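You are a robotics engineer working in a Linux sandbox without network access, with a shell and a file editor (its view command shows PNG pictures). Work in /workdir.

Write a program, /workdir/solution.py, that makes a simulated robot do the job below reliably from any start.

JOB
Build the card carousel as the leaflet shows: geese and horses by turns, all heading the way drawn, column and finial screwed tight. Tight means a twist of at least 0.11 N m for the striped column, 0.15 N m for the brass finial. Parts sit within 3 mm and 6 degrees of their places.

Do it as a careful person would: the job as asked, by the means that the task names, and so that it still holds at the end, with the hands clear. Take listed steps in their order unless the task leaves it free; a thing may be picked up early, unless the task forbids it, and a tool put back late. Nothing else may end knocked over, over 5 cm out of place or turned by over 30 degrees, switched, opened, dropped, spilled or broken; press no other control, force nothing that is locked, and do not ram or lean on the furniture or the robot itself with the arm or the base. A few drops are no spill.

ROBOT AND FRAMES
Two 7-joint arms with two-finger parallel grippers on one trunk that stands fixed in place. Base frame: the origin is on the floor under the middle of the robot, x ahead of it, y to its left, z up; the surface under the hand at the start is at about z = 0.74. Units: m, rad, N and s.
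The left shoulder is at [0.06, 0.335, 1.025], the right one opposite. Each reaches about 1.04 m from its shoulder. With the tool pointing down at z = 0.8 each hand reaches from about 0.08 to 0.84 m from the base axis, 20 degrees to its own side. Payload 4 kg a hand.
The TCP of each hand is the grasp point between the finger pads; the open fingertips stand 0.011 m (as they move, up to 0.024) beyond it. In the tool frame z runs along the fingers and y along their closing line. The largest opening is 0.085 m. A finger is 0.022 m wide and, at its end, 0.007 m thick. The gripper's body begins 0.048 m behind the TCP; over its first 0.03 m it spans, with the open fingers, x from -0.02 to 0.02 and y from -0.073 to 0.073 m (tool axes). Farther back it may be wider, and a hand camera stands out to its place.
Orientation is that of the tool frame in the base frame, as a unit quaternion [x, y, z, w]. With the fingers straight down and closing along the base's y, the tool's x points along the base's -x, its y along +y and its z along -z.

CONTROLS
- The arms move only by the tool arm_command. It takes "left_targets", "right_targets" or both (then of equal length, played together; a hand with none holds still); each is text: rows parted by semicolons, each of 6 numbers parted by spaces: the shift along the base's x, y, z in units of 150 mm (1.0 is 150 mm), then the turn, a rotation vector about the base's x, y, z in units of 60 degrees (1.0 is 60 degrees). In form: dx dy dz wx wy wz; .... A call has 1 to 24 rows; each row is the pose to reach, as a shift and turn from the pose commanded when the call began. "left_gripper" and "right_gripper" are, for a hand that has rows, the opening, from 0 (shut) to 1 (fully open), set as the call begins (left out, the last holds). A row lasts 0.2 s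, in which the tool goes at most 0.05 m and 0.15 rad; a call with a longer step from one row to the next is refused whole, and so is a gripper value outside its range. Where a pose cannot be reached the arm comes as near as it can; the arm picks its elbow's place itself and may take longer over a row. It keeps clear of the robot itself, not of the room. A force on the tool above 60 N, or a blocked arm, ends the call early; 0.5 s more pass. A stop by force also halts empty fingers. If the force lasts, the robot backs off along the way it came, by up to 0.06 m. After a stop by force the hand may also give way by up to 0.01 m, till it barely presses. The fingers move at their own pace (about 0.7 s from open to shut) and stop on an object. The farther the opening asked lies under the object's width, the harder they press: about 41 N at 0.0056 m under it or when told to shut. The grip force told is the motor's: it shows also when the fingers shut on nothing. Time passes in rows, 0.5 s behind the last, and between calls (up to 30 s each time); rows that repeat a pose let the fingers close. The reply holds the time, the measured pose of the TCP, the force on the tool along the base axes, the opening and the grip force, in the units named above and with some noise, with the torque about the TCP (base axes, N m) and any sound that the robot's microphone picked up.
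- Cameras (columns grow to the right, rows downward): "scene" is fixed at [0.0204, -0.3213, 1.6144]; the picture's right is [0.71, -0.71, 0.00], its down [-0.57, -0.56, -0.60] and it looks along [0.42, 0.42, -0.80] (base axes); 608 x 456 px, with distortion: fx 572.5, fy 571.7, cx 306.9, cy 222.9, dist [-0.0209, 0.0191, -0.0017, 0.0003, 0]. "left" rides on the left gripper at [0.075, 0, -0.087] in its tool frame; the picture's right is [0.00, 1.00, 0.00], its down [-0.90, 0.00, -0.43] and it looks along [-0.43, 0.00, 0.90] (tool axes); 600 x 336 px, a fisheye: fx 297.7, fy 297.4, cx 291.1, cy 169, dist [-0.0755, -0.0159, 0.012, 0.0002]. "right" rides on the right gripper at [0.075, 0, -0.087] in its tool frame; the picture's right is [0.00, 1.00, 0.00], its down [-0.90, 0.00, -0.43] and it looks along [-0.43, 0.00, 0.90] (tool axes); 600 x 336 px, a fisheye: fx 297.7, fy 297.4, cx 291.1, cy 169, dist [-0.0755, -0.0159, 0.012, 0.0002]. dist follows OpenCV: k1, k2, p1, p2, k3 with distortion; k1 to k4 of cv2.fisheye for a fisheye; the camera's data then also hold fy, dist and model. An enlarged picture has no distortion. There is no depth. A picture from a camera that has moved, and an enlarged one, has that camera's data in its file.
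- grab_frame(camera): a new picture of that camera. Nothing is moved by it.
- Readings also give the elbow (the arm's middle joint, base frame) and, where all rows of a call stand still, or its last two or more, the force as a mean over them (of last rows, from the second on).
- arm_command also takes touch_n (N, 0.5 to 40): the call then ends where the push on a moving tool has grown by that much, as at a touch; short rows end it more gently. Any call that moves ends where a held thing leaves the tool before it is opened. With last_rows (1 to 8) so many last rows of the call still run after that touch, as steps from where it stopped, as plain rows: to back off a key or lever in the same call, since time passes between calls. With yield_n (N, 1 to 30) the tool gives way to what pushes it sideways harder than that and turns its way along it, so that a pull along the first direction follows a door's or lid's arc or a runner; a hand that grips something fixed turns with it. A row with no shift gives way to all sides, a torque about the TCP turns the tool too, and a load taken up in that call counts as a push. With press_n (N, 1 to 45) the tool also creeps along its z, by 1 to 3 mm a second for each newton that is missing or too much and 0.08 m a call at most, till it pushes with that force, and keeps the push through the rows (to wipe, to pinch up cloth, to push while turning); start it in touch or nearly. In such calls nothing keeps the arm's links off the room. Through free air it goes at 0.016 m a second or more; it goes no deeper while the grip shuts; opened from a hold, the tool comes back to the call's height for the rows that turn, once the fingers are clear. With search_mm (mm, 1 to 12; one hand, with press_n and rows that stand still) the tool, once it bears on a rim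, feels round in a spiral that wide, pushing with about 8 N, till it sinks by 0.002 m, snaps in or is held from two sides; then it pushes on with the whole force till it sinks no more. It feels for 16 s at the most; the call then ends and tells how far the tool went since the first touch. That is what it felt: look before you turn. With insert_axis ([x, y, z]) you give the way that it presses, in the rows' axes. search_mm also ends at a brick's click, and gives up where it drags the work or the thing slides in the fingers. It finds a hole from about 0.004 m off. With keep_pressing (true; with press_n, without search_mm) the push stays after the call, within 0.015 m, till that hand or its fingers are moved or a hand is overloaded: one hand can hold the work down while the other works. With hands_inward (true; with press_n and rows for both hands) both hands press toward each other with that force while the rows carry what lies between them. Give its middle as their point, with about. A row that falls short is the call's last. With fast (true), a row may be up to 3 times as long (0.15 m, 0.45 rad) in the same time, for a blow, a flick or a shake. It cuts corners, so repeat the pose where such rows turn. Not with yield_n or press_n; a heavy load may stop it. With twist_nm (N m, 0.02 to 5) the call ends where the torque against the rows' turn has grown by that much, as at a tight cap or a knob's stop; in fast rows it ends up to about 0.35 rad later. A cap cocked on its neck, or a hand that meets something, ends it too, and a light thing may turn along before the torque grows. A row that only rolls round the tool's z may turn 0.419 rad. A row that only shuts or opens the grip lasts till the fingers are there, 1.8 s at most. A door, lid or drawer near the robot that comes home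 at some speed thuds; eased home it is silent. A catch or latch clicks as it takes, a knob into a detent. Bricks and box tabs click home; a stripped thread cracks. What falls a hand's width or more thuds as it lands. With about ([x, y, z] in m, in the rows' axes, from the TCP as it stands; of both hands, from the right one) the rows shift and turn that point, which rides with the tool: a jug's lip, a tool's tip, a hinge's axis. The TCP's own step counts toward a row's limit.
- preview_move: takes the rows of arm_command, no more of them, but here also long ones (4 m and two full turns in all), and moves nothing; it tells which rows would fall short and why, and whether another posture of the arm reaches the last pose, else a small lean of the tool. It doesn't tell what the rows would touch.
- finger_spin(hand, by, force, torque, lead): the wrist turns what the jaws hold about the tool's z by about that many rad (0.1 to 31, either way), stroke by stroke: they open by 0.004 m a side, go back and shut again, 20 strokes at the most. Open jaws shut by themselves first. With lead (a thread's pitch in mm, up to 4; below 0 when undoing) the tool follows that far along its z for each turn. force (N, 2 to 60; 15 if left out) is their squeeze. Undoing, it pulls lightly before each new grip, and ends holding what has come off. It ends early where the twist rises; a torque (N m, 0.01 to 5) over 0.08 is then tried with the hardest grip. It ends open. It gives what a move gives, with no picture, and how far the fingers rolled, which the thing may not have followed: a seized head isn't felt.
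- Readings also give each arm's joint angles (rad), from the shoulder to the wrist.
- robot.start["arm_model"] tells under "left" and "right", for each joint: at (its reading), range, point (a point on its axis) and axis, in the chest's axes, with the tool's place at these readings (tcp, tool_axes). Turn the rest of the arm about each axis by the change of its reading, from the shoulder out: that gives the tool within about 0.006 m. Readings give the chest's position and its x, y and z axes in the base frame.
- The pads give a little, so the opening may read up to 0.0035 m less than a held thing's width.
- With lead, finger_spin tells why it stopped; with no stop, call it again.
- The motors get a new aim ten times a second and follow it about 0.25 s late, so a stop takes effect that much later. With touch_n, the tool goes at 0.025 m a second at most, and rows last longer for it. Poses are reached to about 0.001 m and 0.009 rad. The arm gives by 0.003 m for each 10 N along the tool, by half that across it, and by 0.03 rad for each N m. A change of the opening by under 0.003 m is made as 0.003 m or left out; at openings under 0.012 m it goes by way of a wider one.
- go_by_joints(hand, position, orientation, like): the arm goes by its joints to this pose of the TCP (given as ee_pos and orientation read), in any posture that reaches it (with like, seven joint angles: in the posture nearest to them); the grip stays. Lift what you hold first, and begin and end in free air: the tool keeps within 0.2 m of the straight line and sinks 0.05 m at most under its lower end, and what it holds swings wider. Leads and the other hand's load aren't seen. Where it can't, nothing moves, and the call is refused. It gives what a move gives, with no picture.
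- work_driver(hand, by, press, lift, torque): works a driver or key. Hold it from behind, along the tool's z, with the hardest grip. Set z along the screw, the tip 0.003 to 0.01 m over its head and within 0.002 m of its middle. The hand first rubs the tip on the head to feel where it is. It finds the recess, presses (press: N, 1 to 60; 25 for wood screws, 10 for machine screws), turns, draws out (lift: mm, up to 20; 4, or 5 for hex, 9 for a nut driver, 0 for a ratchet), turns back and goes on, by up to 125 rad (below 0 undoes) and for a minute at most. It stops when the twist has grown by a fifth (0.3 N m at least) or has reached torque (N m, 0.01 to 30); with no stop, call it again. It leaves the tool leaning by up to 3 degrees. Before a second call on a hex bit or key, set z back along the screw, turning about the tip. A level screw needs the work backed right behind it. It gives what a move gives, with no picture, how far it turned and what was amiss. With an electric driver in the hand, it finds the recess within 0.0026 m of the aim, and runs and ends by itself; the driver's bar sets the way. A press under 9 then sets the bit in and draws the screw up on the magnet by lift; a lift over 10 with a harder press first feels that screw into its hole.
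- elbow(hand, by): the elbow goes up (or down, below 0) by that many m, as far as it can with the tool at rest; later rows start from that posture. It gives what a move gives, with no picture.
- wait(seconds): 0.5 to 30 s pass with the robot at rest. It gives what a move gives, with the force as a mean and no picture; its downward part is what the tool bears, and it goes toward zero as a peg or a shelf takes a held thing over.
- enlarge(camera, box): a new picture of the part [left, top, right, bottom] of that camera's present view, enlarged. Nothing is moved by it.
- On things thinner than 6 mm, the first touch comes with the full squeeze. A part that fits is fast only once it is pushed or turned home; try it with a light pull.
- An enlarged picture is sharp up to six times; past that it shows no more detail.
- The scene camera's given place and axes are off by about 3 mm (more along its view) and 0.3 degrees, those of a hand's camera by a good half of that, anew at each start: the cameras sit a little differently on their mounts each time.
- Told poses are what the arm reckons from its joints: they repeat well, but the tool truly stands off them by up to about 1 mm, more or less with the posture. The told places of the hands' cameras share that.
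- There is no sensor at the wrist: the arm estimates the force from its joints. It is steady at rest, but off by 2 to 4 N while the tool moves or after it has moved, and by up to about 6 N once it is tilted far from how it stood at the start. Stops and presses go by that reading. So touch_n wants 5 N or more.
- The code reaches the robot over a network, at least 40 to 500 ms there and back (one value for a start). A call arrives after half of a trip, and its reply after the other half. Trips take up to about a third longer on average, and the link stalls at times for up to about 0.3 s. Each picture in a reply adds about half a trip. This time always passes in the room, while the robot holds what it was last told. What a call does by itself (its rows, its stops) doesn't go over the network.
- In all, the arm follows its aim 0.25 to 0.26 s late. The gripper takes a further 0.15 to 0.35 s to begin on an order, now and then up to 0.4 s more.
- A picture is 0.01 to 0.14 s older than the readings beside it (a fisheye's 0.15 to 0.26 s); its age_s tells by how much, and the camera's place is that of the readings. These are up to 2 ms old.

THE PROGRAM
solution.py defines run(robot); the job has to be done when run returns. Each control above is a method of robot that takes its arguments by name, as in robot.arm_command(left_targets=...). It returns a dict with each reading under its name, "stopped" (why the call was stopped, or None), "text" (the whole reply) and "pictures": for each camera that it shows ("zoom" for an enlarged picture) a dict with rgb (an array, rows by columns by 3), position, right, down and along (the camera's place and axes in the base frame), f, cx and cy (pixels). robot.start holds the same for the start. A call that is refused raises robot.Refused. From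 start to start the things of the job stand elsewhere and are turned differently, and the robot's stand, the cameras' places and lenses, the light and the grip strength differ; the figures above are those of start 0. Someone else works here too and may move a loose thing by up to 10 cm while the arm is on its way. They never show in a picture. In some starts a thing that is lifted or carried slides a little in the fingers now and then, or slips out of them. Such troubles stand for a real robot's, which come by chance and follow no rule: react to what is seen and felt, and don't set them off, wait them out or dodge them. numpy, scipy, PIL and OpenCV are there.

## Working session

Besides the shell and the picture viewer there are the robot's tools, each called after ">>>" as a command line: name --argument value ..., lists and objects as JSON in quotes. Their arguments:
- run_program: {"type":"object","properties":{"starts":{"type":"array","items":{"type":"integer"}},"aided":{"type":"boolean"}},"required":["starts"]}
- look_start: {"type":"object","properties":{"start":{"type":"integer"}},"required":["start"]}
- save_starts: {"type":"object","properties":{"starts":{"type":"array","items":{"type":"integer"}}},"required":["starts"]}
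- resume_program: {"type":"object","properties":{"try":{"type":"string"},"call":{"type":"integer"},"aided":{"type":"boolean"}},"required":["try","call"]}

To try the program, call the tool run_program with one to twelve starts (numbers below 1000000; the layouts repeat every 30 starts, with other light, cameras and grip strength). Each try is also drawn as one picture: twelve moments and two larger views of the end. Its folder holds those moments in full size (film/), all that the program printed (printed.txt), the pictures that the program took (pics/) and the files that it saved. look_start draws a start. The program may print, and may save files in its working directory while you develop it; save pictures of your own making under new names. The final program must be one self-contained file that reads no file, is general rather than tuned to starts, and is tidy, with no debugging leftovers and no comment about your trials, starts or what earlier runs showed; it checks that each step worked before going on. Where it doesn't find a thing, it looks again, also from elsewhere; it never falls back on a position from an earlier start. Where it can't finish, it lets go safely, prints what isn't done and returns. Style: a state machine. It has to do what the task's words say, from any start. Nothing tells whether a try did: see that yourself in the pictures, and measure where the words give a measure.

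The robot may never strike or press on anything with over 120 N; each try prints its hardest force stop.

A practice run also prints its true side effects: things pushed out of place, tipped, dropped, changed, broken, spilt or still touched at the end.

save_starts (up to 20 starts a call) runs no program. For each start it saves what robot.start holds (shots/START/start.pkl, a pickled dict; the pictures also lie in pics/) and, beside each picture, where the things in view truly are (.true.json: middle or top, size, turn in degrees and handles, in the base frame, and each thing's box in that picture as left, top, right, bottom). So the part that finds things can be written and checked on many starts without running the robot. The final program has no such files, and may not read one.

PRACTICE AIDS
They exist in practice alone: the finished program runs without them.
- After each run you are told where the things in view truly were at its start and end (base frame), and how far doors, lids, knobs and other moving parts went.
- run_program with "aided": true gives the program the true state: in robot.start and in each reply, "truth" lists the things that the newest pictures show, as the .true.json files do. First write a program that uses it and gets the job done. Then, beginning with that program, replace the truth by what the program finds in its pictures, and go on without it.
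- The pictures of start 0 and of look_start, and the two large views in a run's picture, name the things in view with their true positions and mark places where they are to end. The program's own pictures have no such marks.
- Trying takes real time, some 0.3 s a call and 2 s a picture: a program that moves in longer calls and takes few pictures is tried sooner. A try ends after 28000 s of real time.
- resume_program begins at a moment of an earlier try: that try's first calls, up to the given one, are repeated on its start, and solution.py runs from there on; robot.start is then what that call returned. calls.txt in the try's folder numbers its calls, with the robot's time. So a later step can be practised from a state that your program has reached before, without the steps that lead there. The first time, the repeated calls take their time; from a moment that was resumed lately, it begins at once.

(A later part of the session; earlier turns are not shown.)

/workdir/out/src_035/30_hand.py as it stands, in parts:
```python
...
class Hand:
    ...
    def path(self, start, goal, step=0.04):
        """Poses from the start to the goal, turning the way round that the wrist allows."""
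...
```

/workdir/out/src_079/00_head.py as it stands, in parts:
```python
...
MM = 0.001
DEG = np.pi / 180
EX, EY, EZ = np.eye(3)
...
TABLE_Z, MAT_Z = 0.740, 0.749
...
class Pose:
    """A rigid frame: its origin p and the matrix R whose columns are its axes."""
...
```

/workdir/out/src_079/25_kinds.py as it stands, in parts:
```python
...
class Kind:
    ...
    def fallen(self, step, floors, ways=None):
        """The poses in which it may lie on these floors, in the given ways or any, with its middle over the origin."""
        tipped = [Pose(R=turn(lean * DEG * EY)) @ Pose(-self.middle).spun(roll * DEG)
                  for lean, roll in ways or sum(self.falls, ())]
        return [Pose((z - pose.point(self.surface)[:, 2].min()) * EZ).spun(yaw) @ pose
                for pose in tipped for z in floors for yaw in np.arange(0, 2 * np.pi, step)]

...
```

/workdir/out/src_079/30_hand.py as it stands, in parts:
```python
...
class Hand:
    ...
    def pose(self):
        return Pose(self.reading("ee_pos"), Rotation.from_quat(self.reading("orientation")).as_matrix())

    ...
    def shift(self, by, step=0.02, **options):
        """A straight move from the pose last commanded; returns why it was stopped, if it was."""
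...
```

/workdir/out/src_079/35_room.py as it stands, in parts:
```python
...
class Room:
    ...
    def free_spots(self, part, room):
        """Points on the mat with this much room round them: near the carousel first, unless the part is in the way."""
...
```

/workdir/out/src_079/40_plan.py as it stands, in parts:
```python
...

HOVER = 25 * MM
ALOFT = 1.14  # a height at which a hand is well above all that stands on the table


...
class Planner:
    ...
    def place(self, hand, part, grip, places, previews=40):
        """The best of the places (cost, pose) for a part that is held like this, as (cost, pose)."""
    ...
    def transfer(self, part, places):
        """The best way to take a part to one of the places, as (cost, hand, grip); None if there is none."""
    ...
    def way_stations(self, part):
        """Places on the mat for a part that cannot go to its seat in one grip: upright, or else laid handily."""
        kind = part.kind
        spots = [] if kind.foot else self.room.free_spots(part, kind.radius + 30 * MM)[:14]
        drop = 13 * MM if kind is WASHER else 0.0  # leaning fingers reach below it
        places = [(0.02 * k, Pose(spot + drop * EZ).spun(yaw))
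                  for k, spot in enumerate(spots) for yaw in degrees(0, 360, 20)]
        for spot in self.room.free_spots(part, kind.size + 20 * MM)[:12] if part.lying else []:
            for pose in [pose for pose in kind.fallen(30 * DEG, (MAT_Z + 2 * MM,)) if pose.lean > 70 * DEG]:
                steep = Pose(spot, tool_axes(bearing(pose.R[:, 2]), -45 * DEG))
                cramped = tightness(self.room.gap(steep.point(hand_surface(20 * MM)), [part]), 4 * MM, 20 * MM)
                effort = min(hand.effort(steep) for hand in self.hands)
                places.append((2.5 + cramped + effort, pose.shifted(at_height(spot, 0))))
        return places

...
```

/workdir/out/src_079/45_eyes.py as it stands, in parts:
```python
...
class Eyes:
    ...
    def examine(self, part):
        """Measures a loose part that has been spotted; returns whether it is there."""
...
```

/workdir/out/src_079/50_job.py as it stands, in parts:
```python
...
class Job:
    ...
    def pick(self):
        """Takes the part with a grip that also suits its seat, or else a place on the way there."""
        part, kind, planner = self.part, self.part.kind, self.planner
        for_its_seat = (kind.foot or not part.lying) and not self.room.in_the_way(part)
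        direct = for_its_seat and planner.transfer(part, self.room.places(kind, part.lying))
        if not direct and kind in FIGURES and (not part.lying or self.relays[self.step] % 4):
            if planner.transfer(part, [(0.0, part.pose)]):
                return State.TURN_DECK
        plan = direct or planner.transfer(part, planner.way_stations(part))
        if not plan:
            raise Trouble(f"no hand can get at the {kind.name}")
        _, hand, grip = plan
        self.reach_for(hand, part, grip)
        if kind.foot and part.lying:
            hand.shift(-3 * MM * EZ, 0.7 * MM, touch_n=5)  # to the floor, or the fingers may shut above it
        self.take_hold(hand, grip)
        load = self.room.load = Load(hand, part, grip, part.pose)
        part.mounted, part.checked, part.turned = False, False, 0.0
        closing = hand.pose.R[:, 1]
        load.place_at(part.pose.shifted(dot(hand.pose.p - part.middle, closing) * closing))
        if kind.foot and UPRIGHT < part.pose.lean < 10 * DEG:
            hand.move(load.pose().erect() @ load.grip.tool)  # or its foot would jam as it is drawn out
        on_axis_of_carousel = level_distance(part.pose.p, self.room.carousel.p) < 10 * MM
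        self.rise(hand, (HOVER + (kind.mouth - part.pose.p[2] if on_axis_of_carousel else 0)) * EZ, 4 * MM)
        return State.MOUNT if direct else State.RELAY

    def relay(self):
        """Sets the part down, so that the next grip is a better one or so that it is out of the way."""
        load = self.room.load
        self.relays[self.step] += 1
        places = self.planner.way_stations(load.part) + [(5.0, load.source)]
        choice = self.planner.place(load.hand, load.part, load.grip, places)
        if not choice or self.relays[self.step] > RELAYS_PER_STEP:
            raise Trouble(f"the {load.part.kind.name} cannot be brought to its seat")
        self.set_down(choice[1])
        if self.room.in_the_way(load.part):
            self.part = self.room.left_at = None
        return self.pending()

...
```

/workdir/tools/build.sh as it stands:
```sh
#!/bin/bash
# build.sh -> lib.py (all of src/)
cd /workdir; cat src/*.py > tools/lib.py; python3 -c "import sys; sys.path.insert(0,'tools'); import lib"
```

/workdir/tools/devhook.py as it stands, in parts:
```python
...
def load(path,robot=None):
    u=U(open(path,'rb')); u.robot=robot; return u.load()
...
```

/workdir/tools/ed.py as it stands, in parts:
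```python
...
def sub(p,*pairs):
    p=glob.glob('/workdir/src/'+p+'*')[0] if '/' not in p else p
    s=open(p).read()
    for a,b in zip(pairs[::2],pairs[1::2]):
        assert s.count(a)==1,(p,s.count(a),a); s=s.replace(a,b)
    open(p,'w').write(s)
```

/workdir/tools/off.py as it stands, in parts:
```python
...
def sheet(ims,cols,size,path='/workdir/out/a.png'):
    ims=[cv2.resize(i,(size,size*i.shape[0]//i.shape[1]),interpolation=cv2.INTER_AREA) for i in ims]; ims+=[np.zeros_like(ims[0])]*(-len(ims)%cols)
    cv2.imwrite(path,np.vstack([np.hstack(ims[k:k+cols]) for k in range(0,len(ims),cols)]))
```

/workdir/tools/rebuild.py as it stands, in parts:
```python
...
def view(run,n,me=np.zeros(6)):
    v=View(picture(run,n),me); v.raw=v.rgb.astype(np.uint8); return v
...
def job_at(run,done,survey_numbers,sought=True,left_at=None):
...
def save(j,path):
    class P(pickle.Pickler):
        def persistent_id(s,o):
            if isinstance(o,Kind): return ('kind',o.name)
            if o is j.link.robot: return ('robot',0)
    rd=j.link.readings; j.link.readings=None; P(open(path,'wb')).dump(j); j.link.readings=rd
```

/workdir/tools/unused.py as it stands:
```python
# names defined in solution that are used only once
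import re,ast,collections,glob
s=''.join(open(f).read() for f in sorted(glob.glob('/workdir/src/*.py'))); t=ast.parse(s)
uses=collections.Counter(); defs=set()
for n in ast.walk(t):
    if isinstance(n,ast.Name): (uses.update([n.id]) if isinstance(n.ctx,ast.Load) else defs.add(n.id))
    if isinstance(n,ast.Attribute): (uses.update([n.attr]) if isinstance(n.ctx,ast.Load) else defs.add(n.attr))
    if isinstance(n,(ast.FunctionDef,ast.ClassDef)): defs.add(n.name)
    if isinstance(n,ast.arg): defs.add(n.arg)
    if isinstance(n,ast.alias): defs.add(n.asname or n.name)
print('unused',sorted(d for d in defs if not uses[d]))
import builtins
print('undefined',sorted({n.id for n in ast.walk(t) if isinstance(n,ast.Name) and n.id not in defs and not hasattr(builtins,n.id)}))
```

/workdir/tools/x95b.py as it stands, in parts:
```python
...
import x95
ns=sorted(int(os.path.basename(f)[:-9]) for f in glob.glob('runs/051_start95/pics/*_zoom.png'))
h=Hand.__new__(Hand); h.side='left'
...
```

View /workdir/out/a.png

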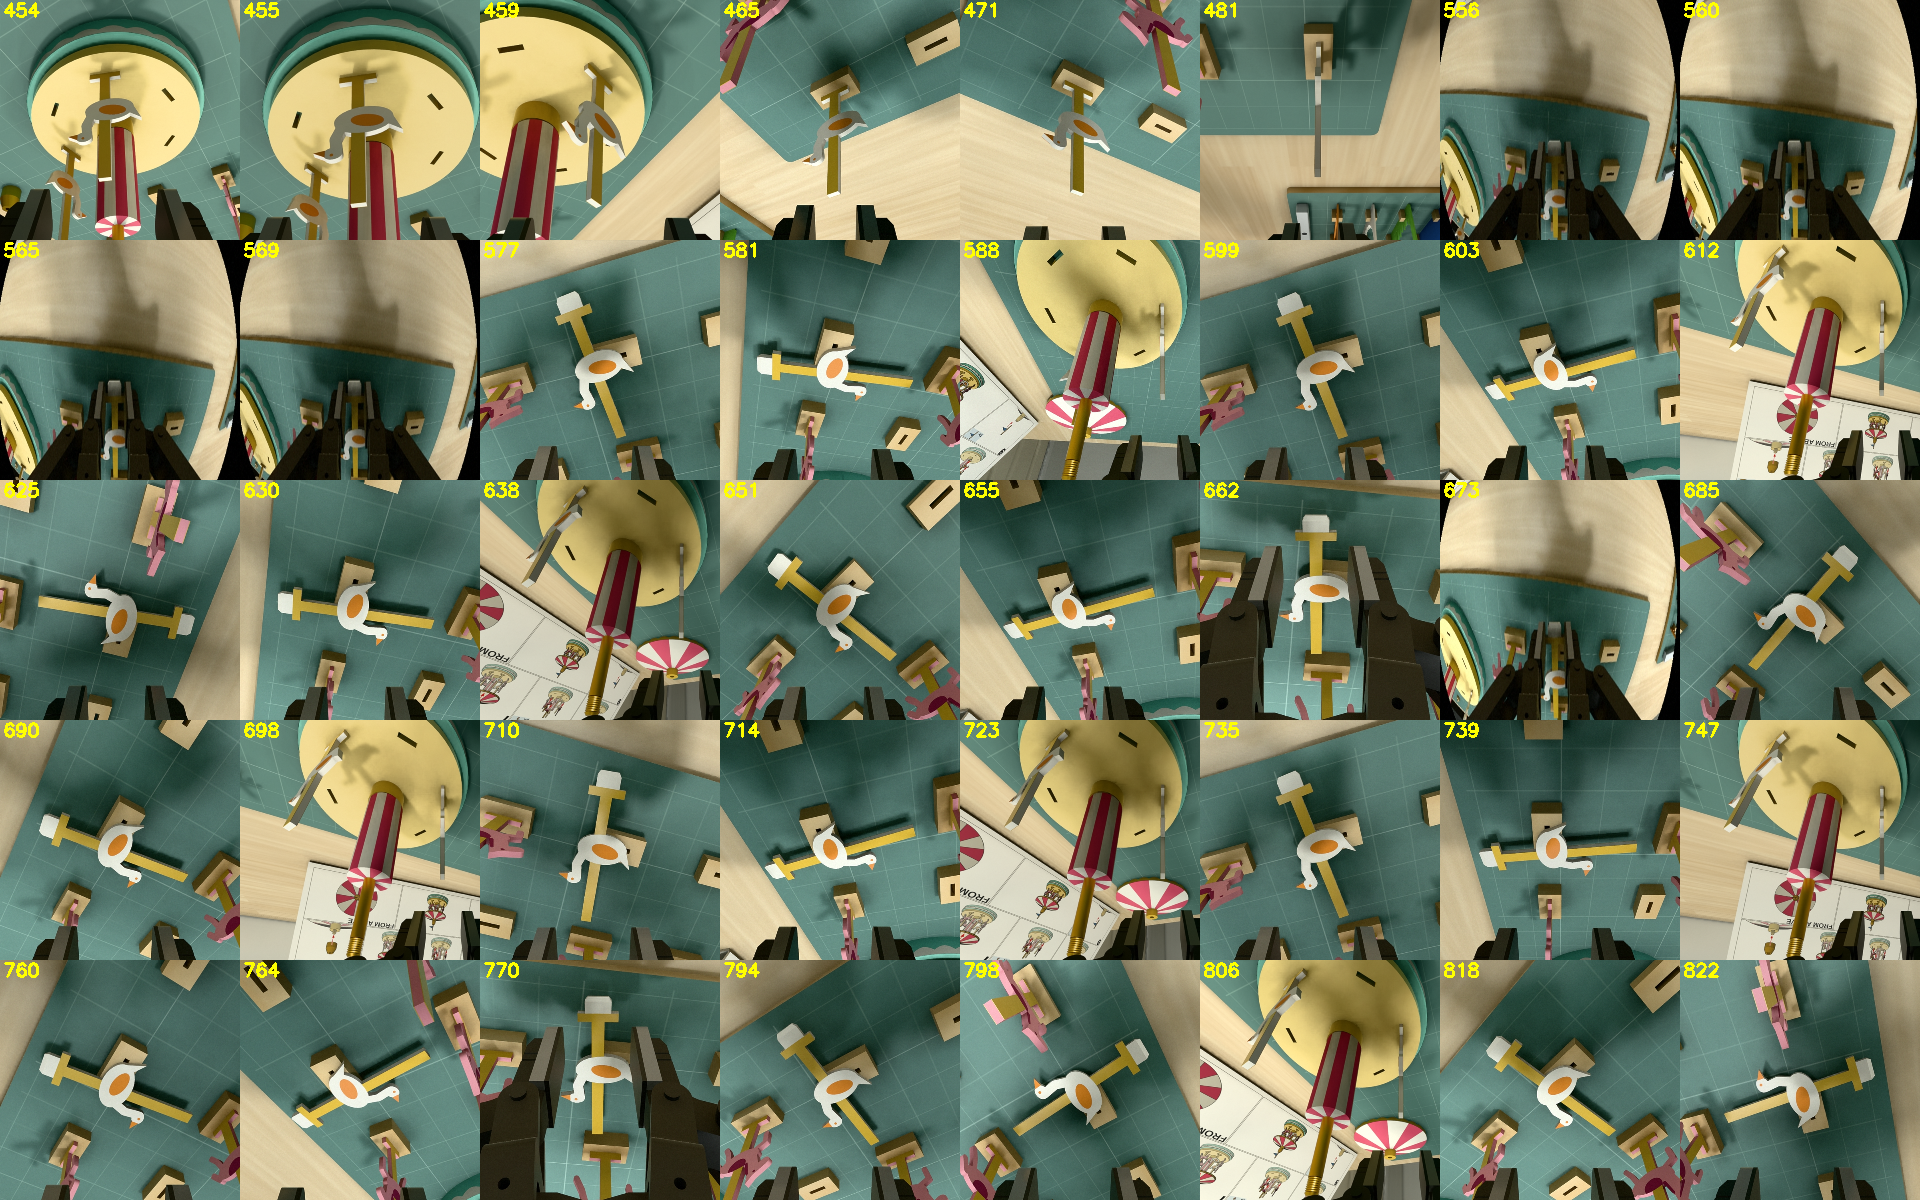

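```bash
cd /workdir && cat > /tmp/b110.py <<'E'
import sys; sys.path.insert(0,'/workdir/tools')
from rebuild import *
run='079_start110'
j=job_at(run,5,[498,502,506,510,517,521,525,529],left_at=Pose([.55,-.25,.8]))
room=j.room
vs=[view(run,n,j.hands[1].mount_error) for n in (534,538)]
j.eyes.from_two_sides=lambda *a: vs
print(j.part.kind.name, j.part.pose.p*1e3, j.part.pose.lean/DEG)
print(j.eyes.examine(j.part), j.part.middle*1e3, j.part.pose.lean/DEG, j.part.pose.R)
print([(p.kind.name,p.pose and p.pose.p*1e3) for p in room.parts])
save(j,'out/j110.pkl')
t=time.time(); ws=j.planner.way_stations(j.part); print(len(ws),time.time()-t)
c=np.array([w[0] for w in ws]); print(np.sort(c)[:30])
print(np.array(room.free_spots(j.part,j.part.kind.size+20*MM)[:30])*1e3)
plan=j.planner.transfer(j.part,ws); print(plan[0],plan[1].side,plan[2].width,plan[2].dislike)
_,h,g=plan
print(j.planner.place(h,j.part,g,ws)[0], j.planner.place(h,j.part,g,[(5.0,j.part.pose)])[0])
E
python /tmp/b110.py
```

```text
goose [ 601.4 -187.5  758.5] 90.0
True [ 547.1 -190.6  761.1] 90.19071200368442 [[-0.1  0.  -1. ]
 [ 1.  -0.  -0.1]
 [-0.  -1.  -0. ]]
[('base', array([499.,  33., 749.])), ('washer', array([499.,  33., 769.])), ('deck', array([499.,  33., 773.])), ('column', array([499. ,  33. , 799.5])), ('goose', array([520.2,  80.5, 773.4])), ('goose', array([447.3,  27.6, 773.4])), ('goose', array([ 597.5, -186.2,  761.3])), ('horse', array([ 553. , -129. ,  750.4])), ('horse', array([ 475. , -205. ,  750.4])), ('horse', array([ 475. , -281. ,  750.4])), ('canopy', array([557., 289., 749.])), ('finial', array([315., -33., 749.])), ('flag', array([ 365., -219.,  749.]))]Traceback (most recent call last):
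  File "/tmp/b110.py", line 11, in <module>
    save(j,'out/j110.pkl')
    ~~~~^^^^^^^^^^^^^^^^^^
  File "/workdir/tools/rebuild.py", line 39, in save
    rd=j.link.readings; j.link.readings=None; P(open(path,'wb')).dump(j); j.link.readings=rd
                                              ~~~~~~~~~~~~~~~~~~~~~~~^^^
_pickle.PicklingError: Can't pickle <function <lambda> at 0x7fe710a272e0>: attribute lookup <lambda> on __main__ failed
```

```bash
cd /workdir && sed -i 's/^save(j,/del j.eyes.from_two_sides; save(j,/' /tmp/b110.py && python /tmp/b110.py | tail -n +5
```

```text
[('base', array([499.,  33., 749.])), ('washer', array([499.,  33., 769.])), ('deck', array([499.,  33., 773.])), ('column', array([499. ,  33. , 799.5])), ('goose', array([520.2,  80.5, 773.4])), ('goose', array([447.3,  27.6, 773.4])), ('goose', array([ 597.5, -186.2,  761.3])), ('horse', array([ 553. , -129. ,  750.4])), ('horse', array([ 475. , -205. ,  750.4])), ('horse', array([ 475. , -281. ,  750.4])), ('canopy', array([557., 289., 749.])), ('finial', array([315., -33., 749.])), ('flag', array([ 365., -219.,  749.]))]
720 1.1067214012145996
[2.6 2.6 2.6 2.6 2.6 2.9 2.9 2.9 2.9 2.9 2.9 2.9 2.9 2.9 2.9 3.  3.  3.  3.  3.  3.  3.  3.  3.  3.  3.1 3.1 3.1 3.1 3.1]
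[[ 445.  175.  749.]
 [ 385.  -95.  749.]
 [ 325.   55.  749.]
 [ 415.  205.  749.]
 [ 385. -125.  749.]
 [ 355. -125.  749.]
 [ 415.  235.  749.]
 [ 385.  235.  749.]
 [ 325. -125.  749.]
 [ 385.  265.  749.]
 [ 355.  265.  749.]
 [ 385.  295.  749.]
 [ 325.  265.  749.]
 [ 355.  295.  749.]
 [ 385.  325.  749.]
 [ 325.  295.  749.]
 [ 355.  325.  749.]
 [ 415.  355.  749.]
 [ 325.  325.  749.]
 [ 385.  355.  749.]
 [ 355.  355.  749.]
 [ 385. -305.  749.]
 [ 325.  355.  749.]
 [ 355. -305.  749.]
 [ 325. -305.  749.]]
4.763503786338864 right 0.022 0.47893361431346404
3.488232086580527 5.719933337852687
```

```bash
cd /workdir && cat tools/ed.py && cat > /tmp/e1.py <<'E'
import sys; sys.path.insert(0,'/workdir/tools')
from ed import *
sub('40_plan','''        for spot in self.room.free_spots(part, kind.size + 20 * MM)[:12] if part.lying else []:
            for pose in [pose for pose in kind.fallen(30 * DEG, (MAT_Z + 2 * MM,)) if pose.lean > 70 * DEG]:''',
'''        floor = MAT_Z + 2 * MM + (PINCH_DEPTH if kind.foot else 0.0)
        for spot in self.room.free_spots(part, kind.size + 20 * MM)[:12] if part.lying else []:
            for pose in [pose for pose in kind.fallen(30 * DEG, (floor,)) if pose.lean > 70 * DEG]:''')
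sub('40_plan','''HOVER = 25 * MM
''','''HOVER = 25 * MM
PINCH_DEPTH = 3 * MM  # how much deeper than planned the fingers go down to a flat part, unless they meet the floor
''')
sub('50_job','''            hand.shift(-3 * MM * EZ, 0.7 * MM, touch_n=5)  # to the floor, or the fingers may shut above it
''','''            hand.shift(-PINCH_DEPTH * EZ, 0.7 * MM, touch_n=5)  # or the fingers may shut above it
''')
sub('50_job','[(5.0, load.source)]','[(8.0, load.source)]')
E
python /tmp/e1.py && bash tools/build.sh; ls runs/079_start106/pics | grep "left.png\|right.png" | tr '\n' ' ' | sed 's/.png//g'; echo; ls runs/079_start106/pics | grep "zoom.png" | sed 's/_zoom.png//' | tr '\n' ' '
```

```text
import glob
def sub(p,*pairs):
    p=glob.glob('/workdir/src/'+p+'*')[0] if '/' not in p else p
    s=open(p).read()
    for a,b in zip(pairs[::2],pairs[1::2]):
        assert s.count(a)==1,(p,s.count(a),a); s=s.replace(a,b)
    open(p,'w').write(s)
000_left 000_right 010_left 015_left 019_left 024_left 031_right 036_right 041_right 045_right 1035_right 1037_right 1039_right 142_right 145_right 147_right 201_right 203_right 205_right 252_right 254_right 256_right 288_right 291_right 293_right 396_right 398_right 400_right 402_right 404_right 406_right 408_right 460_right 462_right 464_right 514_left 517_left 519_left 592_right 594_right 596_right 642_right 644_right 646_right 719_left 721_left 723_left 777_left 779_left 781_left 819_left 823_left 827_left 831_left 838_right 842_right 846_right 850_right 882_left 884_left 886_left 
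055 059 064 069 074 078 087 091 096 1004 1008 1012 1019 101 1030 1031 1034 1047 1048 1053 1057 105 1061 1065 1072 1079 1083 110 115 120 127 137 138 141 157 158 164 170 175 184 194 195 200 214 215 221 228 232 240 251 264 268 273 283 284 287 300 355 356 362 366 371 379 392 395 420 421 427 434 439 444 456 459 473 474 479 483 488 498 510 513 529 530 535 544 556 557 562 567 571 576 586 591 604 605 610 614 619 624 636 641 655 656 664 669 680 681 685 689 693 702 713 718 730 731 737 741 742 747 751 755 761 771 772 776 789 790 795 799 803 808 854 858 867 877 878 881 896 930 934 938 946 952 956 962 998 999 
```

```bash
cd /workdir && cat > tools/zs.py <<'E'
# zs.py RUN first last [size] : contact sheet of the enlarged pictures of a run
import sys; sys.path.insert(0,'/workdir/tools')
from off import *
run,a,b=sys.argv[1],int(sys.argv[2]),int(sys.argv[3]); size=int(sys.argv[4]) if len(sys.argv)>4 else 240
ims=[]
for n,f in sorted((int(os.path.basename(f).split('_')[0]),f) for f in glob.glob('runs/%s/pics/*_zoom.png'%run)):
    if a<=n<=b:
        im=cv2.resize(cv2.imread(f),(size,size),interpolation=cv2.INTER_AREA); cv2.putText(im,str(n),(3,16),0,.6,(0,255,255),2); ims.append(im)
sheet(ims,min(len(ims),1680//size),size)
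E
python tools/zs.py 079_start106 795 900 280
```

```text
(no output)
```

View /workdir/out/a.png

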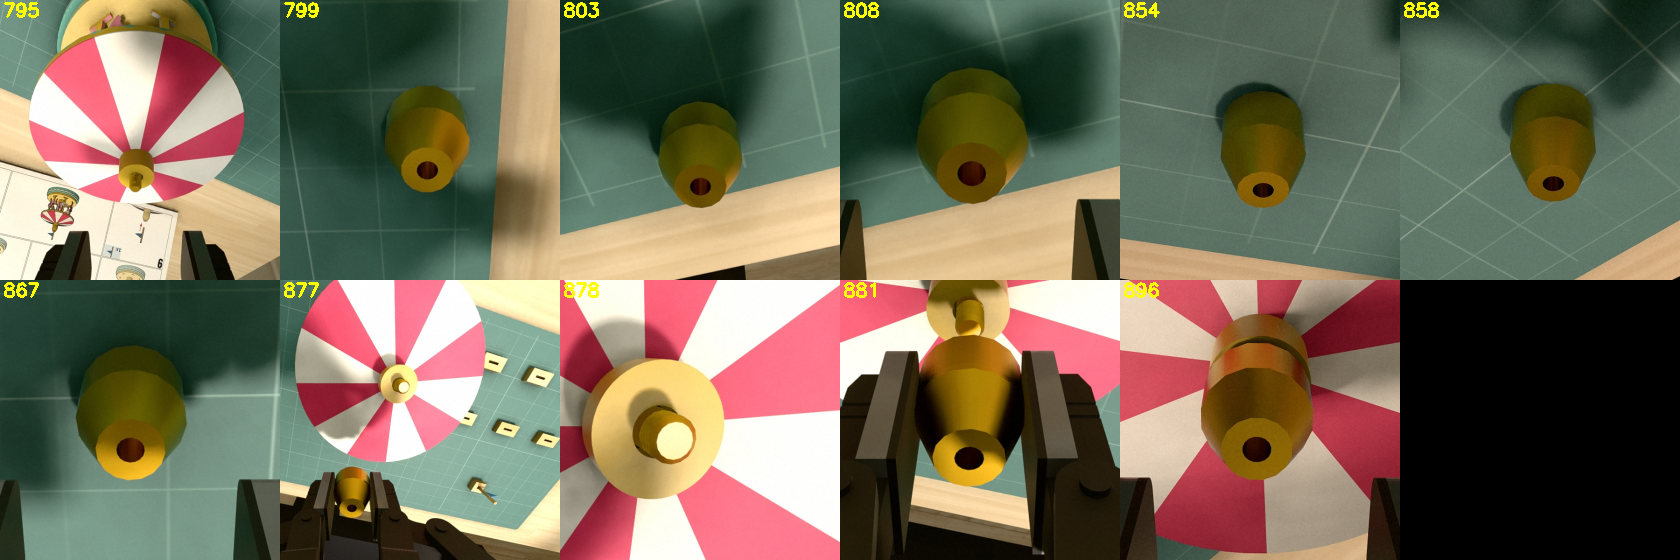

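```bash
cd /workdir && cat src/*.py > solution.py && awk 'length>120' solution.py; python tools/unused.py
```

```text
unused ['_', '__getitem__', '__init__', '__matmul__', '__post_init__', 'check', 'finish', 'look_over', 'mount', 'pick', 'relay', 'review', 'screw', 'turn_deck', 'unscrew']
undefined ['refusal', 'trouble']
```

>>> run_program --starts '[110,112,113,114,115,116]'

```text
start 110: the program ran to its end; ended at 2552 s after 1723 calls; force stops 0; side effects: none; picture: runs/080_start110/film.png
truly, at the start (base frame, m): carousel base middle [0.498, 0.026, 0.78], turned -90.0 degrees; plastic washer middle [0.333, 0.161, 0.759], turned -90.0 degrees; carousel deck middle [0.363, 0.281, 0.762], turned -90.0 degrees; carousel goose middle [0.473, -0.129, 0.801], turned -90.0 degrees; carousel horse middle [0.473, -0.205, 0.801], turned -90.0 degrees; carousel goose middle [0.553, -0.279, 0.801], turned -90.0 degrees; carousel horse middle [0.553, -0.13, 0.801], turned -90.0 degrees; carousel goose middle [0.553, -0.204, 0.801], turned -90.0 degrees; carousel horse middle [0.473, -0.28, 0.801], turned -90.0 degrees; striped canopy middle [0.557, 0.286, 0.773], turned 12.0 degrees; pennant flag middle [0.363, -0.227, 0.777], turned -90.0 degrees; striped column middle [0.642, 0.166, 0.755], turned 37.0 degrees; brass finial middle [0.314, -0.033, 0.762], turned 90.0 degrees; carousel leaflet middle [0.785, 0.147, 0.873], turned -87.0 degrees; carousel project board middle [0.443, 0.026, 0.751], turned -90.0 degrees; tree layer middle [0.576, -0.565, 0.799], turned -90.0 degrees
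truly, at the end (base frame, m): carousel base middle [0.5, 0.025, 0.78], turned -99.0 degrees; carousel deck middle [0.5, 0.025, 0.786], turned 84.0 degrees; carousel goose middle [0.472, -0.015, 0.824], turned -36.0 degrees; carousel horse middle [0.449, 0.03, 0.824], turned -95.0 degrees; carousel goose middle [0.48, 0.07, 0.824], turned -156.0 degrees; carousel horse middle [0.532, 0.07, 0.824], turned 144.0 degrees; carousel goose middle [0.555, 0.02, 0.824], turned 84.0 degrees; carousel horse middle [0.523, -0.025, 0.824], turned 24.0 degrees; striped canopy middle [0.5, 0.025, 0.896], turned -123.0 degrees; pennant flag middle [0.503, 0.013, 0.962], turned -74.0 degrees; striped column middle [0.5, 0.025, 0.865], turned -104.0 degrees; brass finial middle [0.5, 0.025, 0.933], turned 56.0 degrees; tree layer middle [0.576, -0.565, 0.799], turned -90.0 degrees; battery light bar middle [0.529, -0.565, 0.757], turned -90.0 degrees; scalloped mount middle [0.624, -0.565, 0.799], turned -90.0 degrees; grass layer middle [0.675, -0.565, 0.799], turned -90.0 degrees
PICK: the deck is not where it was seen
MOUNT: the left arm did not get through: stopped in row 24 (left hand): the held thing left the tool; the commanded pose is now the measured one
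MOUNT: the left arm did not get through: stopped in row 6 (left hand): the held thing left the tool; the commanded pose is now the measured one
MOUNT: the horse does not go into its seat
CHECK: the horse does not sit in its place
The carousel is built.

start 112: the program ran to its end; ended at 1931 s after 1105 calls; force stops 0; side effects: none; picture: runs/080_start112/film.png
truly, at the start (base frame, m): carousel base middle [0.503, 0.054, 0.78], turned -91.0 degrees; plastic washer middle [0.341, 0.191, 0.759], turned -91.0 degrees; carousel deck middle [0.322, 0.315, 0.762], turned 9.0 degrees; carousel goose middle [0.476, -0.101, 0.801], turned -91.0 degrees; carousel horse middle [0.475, -0.176, 0.801], turned -91.0 degrees; carousel goose middle [0.554, -0.252, 0.801], turned -91.0 degrees; carousel horse middle [0.556, -0.103, 0.801], turned -91.0 degrees; carousel goose middle [0.555, -0.177, 0.801], turned -91.0 degrees; carousel horse middle [0.474, -0.251, 0.801], turned -91.0 degrees; striped canopy middle [0.535, 0.318, 0.773], turned -91.0 degrees; pennant flag middle [0.365, -0.197, 0.777], turned -91.0 degrees; striped column middle [0.637, 0.246, 0.755], turned -97.0 degrees; brass finial middle [0.43, -0.122, 0.762], turned -170.0 degrees; carousel project board middle [0.448, 0.054, 0.751], turned -91.0 degrees; tree layer middle [0.576, -0.515, 0.799], turned -90.0 degrees; scalloped mount middle [0.624, -0.515, 0.799], turned -90.0 degrees
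truly, at the end (base frame, m): carousel base middle [0.507, 0.054, 0.78], turned -106.0 degrees; carousel deck middle [0.507, 0.053, 0.786], turned -136.0 degrees; carousel goose middle [0.457, 0.041, 0.824], turned -76.0 degrees; carousel horse middle [0.558, 0.066, 0.824], turned 105.0 degrees; carousel goose middle [0.544, 0.016, 0.824], turned 45.0 degrees; carousel horse middle [0.493, 0.003, 0.824], turned -17.0 degrees; carousel goose middle [0.522, 0.103, 0.824], turned 164.0 degrees; carousel horse middle [0.471, 0.09, 0.824], turned -136.0 degrees; striped canopy middle [0.507, 0.054, 0.896], turned 70.0 degrees; pennant flag middle [0.508, 0.04, 0.961], turned -87.0 degrees; striped column middle [0.507, 0.054, 0.865], turned -46.0 degrees; brass finial middle [0.507, 0.054, 0.933], turned 83.0 degrees; tree layer middle [0.576, -0.515, 0.799], turned -90.0 degrees; battery light bar middle [0.529, -0.515, 0.757], turned -90.0 degrees; scalloped mount middle [0.624, -0.515, 0.799], turned -90.0 degrees; light box case middle [0.6, -0.72, 0.802], turned -90.0 degrees
MOUNT: the right arm did not get through: stopped in row 10 (right hand): the held thing left the tool; the commanded pose is now the measured one
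The carousel is built.

start 113: the program ran to its end; ended at 2242 s after 1297 calls; force stops 0; side effects: none; picture: runs/080_start113/film.png
truly, at the start (base frame, m): carousel base middle [0.499, -0.03, 0.78], turned -89.0 degrees; plastic washer middle [0.331, 0.101, 0.759], turned -89.0 degrees; carousel deck middle [0.313, 0.21, 0.762], turned 88.0 degrees; carousel goose middle [0.478, -0.185, 0.801], turned -89.0 degrees; carousel horse middle [0.48, -0.261, 0.801], turned -89.0 degrees; carousel goose middle [0.562, -0.333, 0.801], turned -89.0 degrees; carousel horse middle [0.558, -0.184, 0.801], turned -89.0 degrees; carousel goose middle [0.56, -0.258, 0.801], turned -89.0 degrees; carousel horse middle [0.482, -0.336, 0.801], turned -89.0 degrees; striped canopy middle [0.52, 0.236, 0.773], turned -89.0 degrees; pennant flag middle [0.371, -0.286, 0.777], turned -89.0 degrees; striped column middle [0.664, 0.07, 0.755], turned -16.0 degrees; brass finial middle [0.394, -0.155, 0.762], turned -177.0 degrees; carousel project board middle [0.444, -0.031, 0.751], turned -89.0 degrees; tree layer middle [0.576, -0.615, 0.799], turned -90.0 degrees
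truly, at the end (base frame, m): carousel base middle [0.5, -0.027, 0.78], turned -98.0 degrees; carousel deck middle [0.5, -0.027, 0.786], turned 108.0 degrees; carousel goose middle [0.451, -0.044, 0.824], turned -72.0 degrees; carousel horse middle [0.491, -0.078, 0.824], turned -11.0 degrees; carousel goose middle [0.539, -0.062, 0.824], turned 48.0 degrees; carousel horse middle [0.55, -0.011, 0.824], turned 108.0 degrees; carousel goose middle [0.511, 0.024, 0.824], turned 168.0 degrees; carousel horse middle [0.462, 0.008, 0.824], turned -131.0 degrees; striped canopy middle [0.5, -0.027, 0.896], turned 59.0 degrees; pennant flag middle [0.501, -0.04, 0.962], turned -89.0 degrees; striped column middle [0.5, -0.027, 0.865], turned 113.0 degrees; brass finial middle [0.5, -0.027, 0.933], turned -42.0 degrees; tree layer middle [0.576, -0.615, 0.799], turned -90.0 degrees; battery light bar middle [0.529, -0.615, 0.757], turned -90.0 degrees; scalloped mount middle [0.624, -0.615, 0.799], turned -90.0 degrees; grass layer middle [0.675, -0.615, 0.799], turned -90.0 degrees
MOUNT: the left arm did not get through: stopped in row 3 (left hand): the held thing left the tool; the commanded pose is now the measured one
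The carousel is built.

start 114: the program ran to its end; ended at 1553 s after 1028 calls; force stops 0; side effects: none; picture: runs/080_start114/film.png
truly, at the start (base frame, m): carousel base middle [0.514, -0.046, 0.78], turned -92.0 degrees; plastic washer middle [0.352, 0.094, 0.759], turned -92.0 degrees; carousel deck middle [0.386, 0.213, 0.762], turned -92.0 degrees; carousel goose middle [0.484, -0.2, 0.801], turned -92.0 degrees; carousel horse middle [0.482, -0.275, 0.801], turned -92.0 degrees; carousel goose middle [0.56, -0.352, 0.801], turned -92.0 degrees; carousel horse middle [0.564, -0.203, 0.801], turned -92.0 degrees; carousel goose middle [0.562, -0.277, 0.801], turned -92.0 degrees; carousel horse middle [0.48, -0.35, 0.801], turned -92.0 degrees; striped canopy middle [0.548, 0.218, 0.773], turned -92.0 degrees; pennant flag middle [0.372, -0.295, 0.777], turned -92.0 degrees; striped column middle [0.646, 0.081, 0.755], turned 142.0 degrees; brass finial middle [0.376, -0.144, 0.762], turned -113.0 degrees; carousel project board middle [0.459, -0.044, 0.751], turned -92.0 degrees; tree layer middle [0.576, -0.615, 0.799], turned -90.0 degrees; battery light bar middle [0.529, -0.615, 0.757], turned -90.0 degrees
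truly, at the end (base frame, m): carousel base middle [0.512, -0.044, 0.78], turned -104.0 degrees; carousel deck middle [0.511, -0.044, 0.786], turned -73.0 degrees; carousel goose middle [0.462, -0.059, 0.824], turned -73.0 degrees; carousel horse middle [0.501, -0.095, 0.824], turned -12.0 degrees; carousel goose middle [0.55, -0.079, 0.824], turned 49.0 degrees; carousel horse middle [0.561, -0.028, 0.824], turned 108.0 degrees; carousel goose middle [0.522, 0.007, 0.824], turned 166.0 degrees; carousel horse middle [0.473, -0.009, 0.824], turned -132.0 degrees; striped canopy middle [0.511, -0.044, 0.896], turned -70.0 degrees; pennant flag middle [0.511, -0.057, 0.962], turned -92.0 degrees; striped column middle [0.512, -0.044, 0.865], turned 33.0 degrees; brass finial middle [0.512, -0.044, 0.933], turned -159.0 degrees; tree layer middle [0.576, -0.615, 0.799], turned -90.0 degrees; battery light bar middle [0.529, -0.615, 0.757], turned -90.0 degrees; scalloped mount middle [0.624, -0.615, 0.799], turned -90.0 degrees; grass layer middle [0.675, -0.615, 0.799], turned -90.0 degrees
PICK: the deck is not where it was seen
The carousel is built.

start 115: the program ran to its end; ended at 2008 s after 1352 calls; force stops 0; side effects: none; picture: runs/080_start115/film.png
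truly, at the start (base frame, m): carousel base middle [0.578, -0.094, 0.78], turned -89.0 degrees; plastic washer middle [0.411, 0.038, 0.759], turned -89.0 degrees; carousel deck middle [0.438, 0.158, 0.762], turned -89.0 degrees; carousel goose middle [0.556, -0.25, 0.801], turned -89.0 degrees; carousel horse middle [0.557, -0.325, 0.801], turned -89.0 degrees; carousel goose middle [0.639, -0.398, 0.801], turned -89.0 degrees; carousel horse middle [0.636, -0.248, 0.801], turned -89.0 degrees; carousel goose middle [0.637, -0.323, 0.801], turned -89.0 degrees; carousel horse middle [0.559, -0.4, 0.801], turned -89.0 degrees; striped canopy middle [0.6, 0.171, 0.773], turned -89.0 degrees; pennant flag middle [0.448, -0.35, 0.777], turned -89.0 degrees; striped column middle [0.616, 0.041, 0.814], turned -89.0 degrees; brass finial middle [0.429, -0.26, 0.762], turned -122.0 degrees; carousel project board middle [0.523, -0.095, 0.751], turned -89.0 degrees; tree layer middle [0.626, -0.665, 0.799], turned -90.0 degrees; battery light bar middle [0.579, -0.665, 0.757], turned -90.0 degrees
truly, at the end (base frame, m): carousel base middle [0.58, -0.086, 0.78], turned 169.0 degrees; carousel deck middle [0.58, -0.086, 0.786], turned 117.0 degrees; carousel goose middle [0.533, -0.109, 0.824], turned -63.0 degrees; carousel horse middle [0.536, -0.058, 0.824], turned -123.0 degrees; carousel goose middle [0.583, -0.034, 0.824], turned 177.0 degrees; carousel horse middle [0.626, -0.063, 0.824], turned 117.0 degrees; carousel goose middle [0.623, -0.114, 0.824], turned 57.0 degrees; carousel horse middle [0.577, -0.138, 0.824], turned -4.0 degrees; striped canopy middle [0.58, -0.086, 0.896], turned -61.0 degrees; pennant flag middle [0.58, -0.099, 0.962], turned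 -89.0 degrees; striped column middle [0.58, -0.086, 0.865], turned -155.0 degrees; brass finial middle [0.58, -0.086, 0.933], turned 88.0 degrees; tree layer middle [0.626, -0.665, 0.799], turned -90.0 degrees; battery light bar middle [0.579, -0.665, 0.757], turned -90.0 degrees; scalloped mount middle [0.674, -0.665, 0.799], turned -90.0 degrees; grass layer middle [0.725, -0.665, 0.799], turned -90.0 degrees
MOUNT: the right arm did not get through: stopped in row 8 (right hand): the held thing left the tool; the commanded pose is now the measured one
MOUNT: the right arm did not get through: stopped in row 6 (right hand): the held thing left the tool; the commanded pose is now the measured one
The carousel is built.

start 116: the program ran to its end; ended at 2043 s after 1342 calls; force stops 0; side effects: none; picture: runs/080_start116/film.png
truly, at the start (base frame, m): carousel base middle [0.624, -0.079, 0.78], turned -91.0 degrees; plastic washer middle [0.46, 0.057, 0.759], turned -91.0 degrees; carousel deck middle [0.492, 0.177, 0.762], turned -91.0 degrees; carousel goose middle [0.597, -0.234, 0.801], turned -91.0 degrees; carousel horse middle [0.596, -0.309, 0.801], turned -91.0 degrees; carousel goose middle [0.675, -0.385, 0.801], turned -91.0 degrees; carousel horse middle [0.677, -0.235, 0.801], turned -91.0 degrees; carousel goose middle [0.676, -0.31, 0.801], turned -91.0 degrees; carousel horse middle [0.595, -0.384, 0.801], turned -91.0 degrees; striped canopy middle [0.654, 0.185, 0.773], turned -91.0 degrees; pennant flag middle [0.486, -0.331, 0.777], turned -91.0 degrees; striped column middle [0.735, 0.065, 0.764], turned 0.0 degrees; brass finial middle [0.445, -0.215, 0.762], turned 32.0 degrees; carousel project board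 middle [0.569, -0.079, 0.751], turned -91.0 degrees
truly, at the end (base frame, m): carousel base middle [0.625, -0.08, 0.78], turned -92.0 degrees; carousel deck middle [0.625, -0.079, 0.786], turned -74.0 degrees; carousel goose middle [0.612, -0.129, 0.824], turned -15.0 degrees; carousel horse middle [0.662, -0.115, 0.824], turned 45.0 degrees; carousel goose middle [0.588, -0.043, 0.824], turned -134.0 degrees; carousel horse middle [0.575, -0.094, 0.824], turned -74.0 degrees; carousel goose middle [0.675, -0.065, 0.824], turned 106.0 degrees; carousel horse middle [0.638, -0.029, 0.824], turned 166.0 degrees; striped canopy middle [0.624, -0.08, 0.896], turned -168.0 degrees; pennant flag middle [0.621, -0.092, 0.962], turned -107.0 degrees; striped column middle [0.625, -0.08, 0.865], turned -46.0 degrees; brass finial middle [0.625, -0.08, 0.933], turned -11.0 degrees; battery light bar middle [0.629, -0.665, 0.757], turned -90.0 degrees; tree layer middle [0.676, -0.665, 0.799], turned -90.0 degrees; scalloped mount middle [0.724, -0.665, 0.799], turned -90.0 degrees
MOUNT: the right arm did not get through: stopped in row 4 (right hand): the held thing left the tool; the commanded pose is now the measured one
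MOUNT: the right arm did not get through: stopped in row 5 (right hand): the held thing left the tool; the commanded pose is now the measured one
MOUNT: the right arm did not get through: stopped in row 17 (right hand): the held thing left the tool; the commanded pose is now the measured one
The carousel is built.
```

```bash
cd /workdir && grep -n "UPRIGHT" src/*.py | head; ls runs/080_start110/pics | grep "left.png\|right.png" | sort -n | tr '\n' ' ' | sed 's/.png//g;s/_left/l/g;s/_right/r/g'; echo; ls runs/080_start110/pics | grep "zoom.png" | sed 's/_zoom.png//' | sort -n | tr '\n' ' '; python tools/zs.py 080_start110 1300 1800 210
```

```text
src/00_head.py:56:UPRIGHT = 2 * DEG  # the greatest lean of a figure that is left as it is
src/45_eyes.py:134:        return [part for part, (pose, support) in fits.items() if support < 0.4 or pose.lean > UPRIGHT]
src/50_job.py:131:        if kind.foot and UPRIGHT < part.pose.lean < 10 * DEG:
src/50_job.py:227:        if part.kind in FIGURES and pose.lean > UPRIGHT and self.straightenings[part] < STRAIGHTENINGS_PER_PART:
000l 000r 010l 014l 019l 023l 030r 035r 039r 044r 138r 141r 143r 187l 192l 196l 200l 209r 213r 217r 222r 258l 260l 262l 302l 305l 307l 309l 311l 343l 345l 347l 448r 451r 453r 496r 499r 512r 514r 516r 518r 520r 533r 535r 537r 539r 541r 553r 555r 557r 570r 572r 574r 622r 625r 627r 674r 676r 678r 680r 682r 732r 734r 736r 784l 788l 792l 796l 803r 807r 811r 815r 844r 846r 848r 884l 888l 892l 896l 903r 907r 911r 915r 951l 953l 955l 970l 973l 975l 977l 979l 995l 997l 999l 1016l 1018l 1020l 1022l 1024l 1026l 1028l 1046l 1048l 1050l 1067l 1069l 1071l 1091l 1093l 1095l 1114l 1116l 1118l 1120l 1122l 1124l 1126l 1147l 1149l 1151l 1162r 1166r 1170r 1174r 1178r 1182r 1186r 1190r 1200l 1202l 1204l 1243r 1245r 1247r 1249r 1251r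 1254r 1256r 1295l 1297l 1299l 1408l 1412l 1416l 1420l 1427r 1431r 1435r 1439r 1476r 1493r 1495r 1497r 1544l 1546l 1548l 1550l 1552l 1554l 1556l 1601l 1603l 1605l 1744l 1746l 1748l 
054 058 063 067 072 076 084 088 093 097 102 106 111 116 122 133 134 137 152 153 159 166 170 179 229 233 239 250 251 257 271 272 277 282 286 291 301 318 323 328 337 338 342 354 409 410 415 419 424 434 444 447 460 461 466 470 475 480 492 495 508 511 528 531 549 552 565 569 581 582 589 595 601 606 618 621 634 635 640 645 651 656 668 673 693 694 698 704 709 716 726 731 744 745 750 755 759 767 820 825 831 857 861 867 921 926 933 944 949 950 964 968 969 988 993 994 1009 1014 1015 1039 1044 1045 1060 1065 1066 1082 1089 1090 1106 1112 1113 1139 1145 1146 1215 1219 1226 1237 1241 1242 1264 1269 1278 1289 1294 1309 1310 1316 1320 1321 1326 1330 1331 1336 1341 1351 1352 1357 1361 1362 1368 1375 1385 1386 1392 1396 1397 1402 1447 1451 1459 1470 1475 1487 1492 1505 1506 1510 1517 1521 1527 1537 1538 1543 1564 1565 1570 1575 1581 1586 1596 1597 1600 1613 1646 1653 1657 1663 1667 1671 1676 1704 1705 1710 1716 1720 1728 1739 1740 1743 1757 1758 1763 1769 1775 1779 1785 1789 1793 
```

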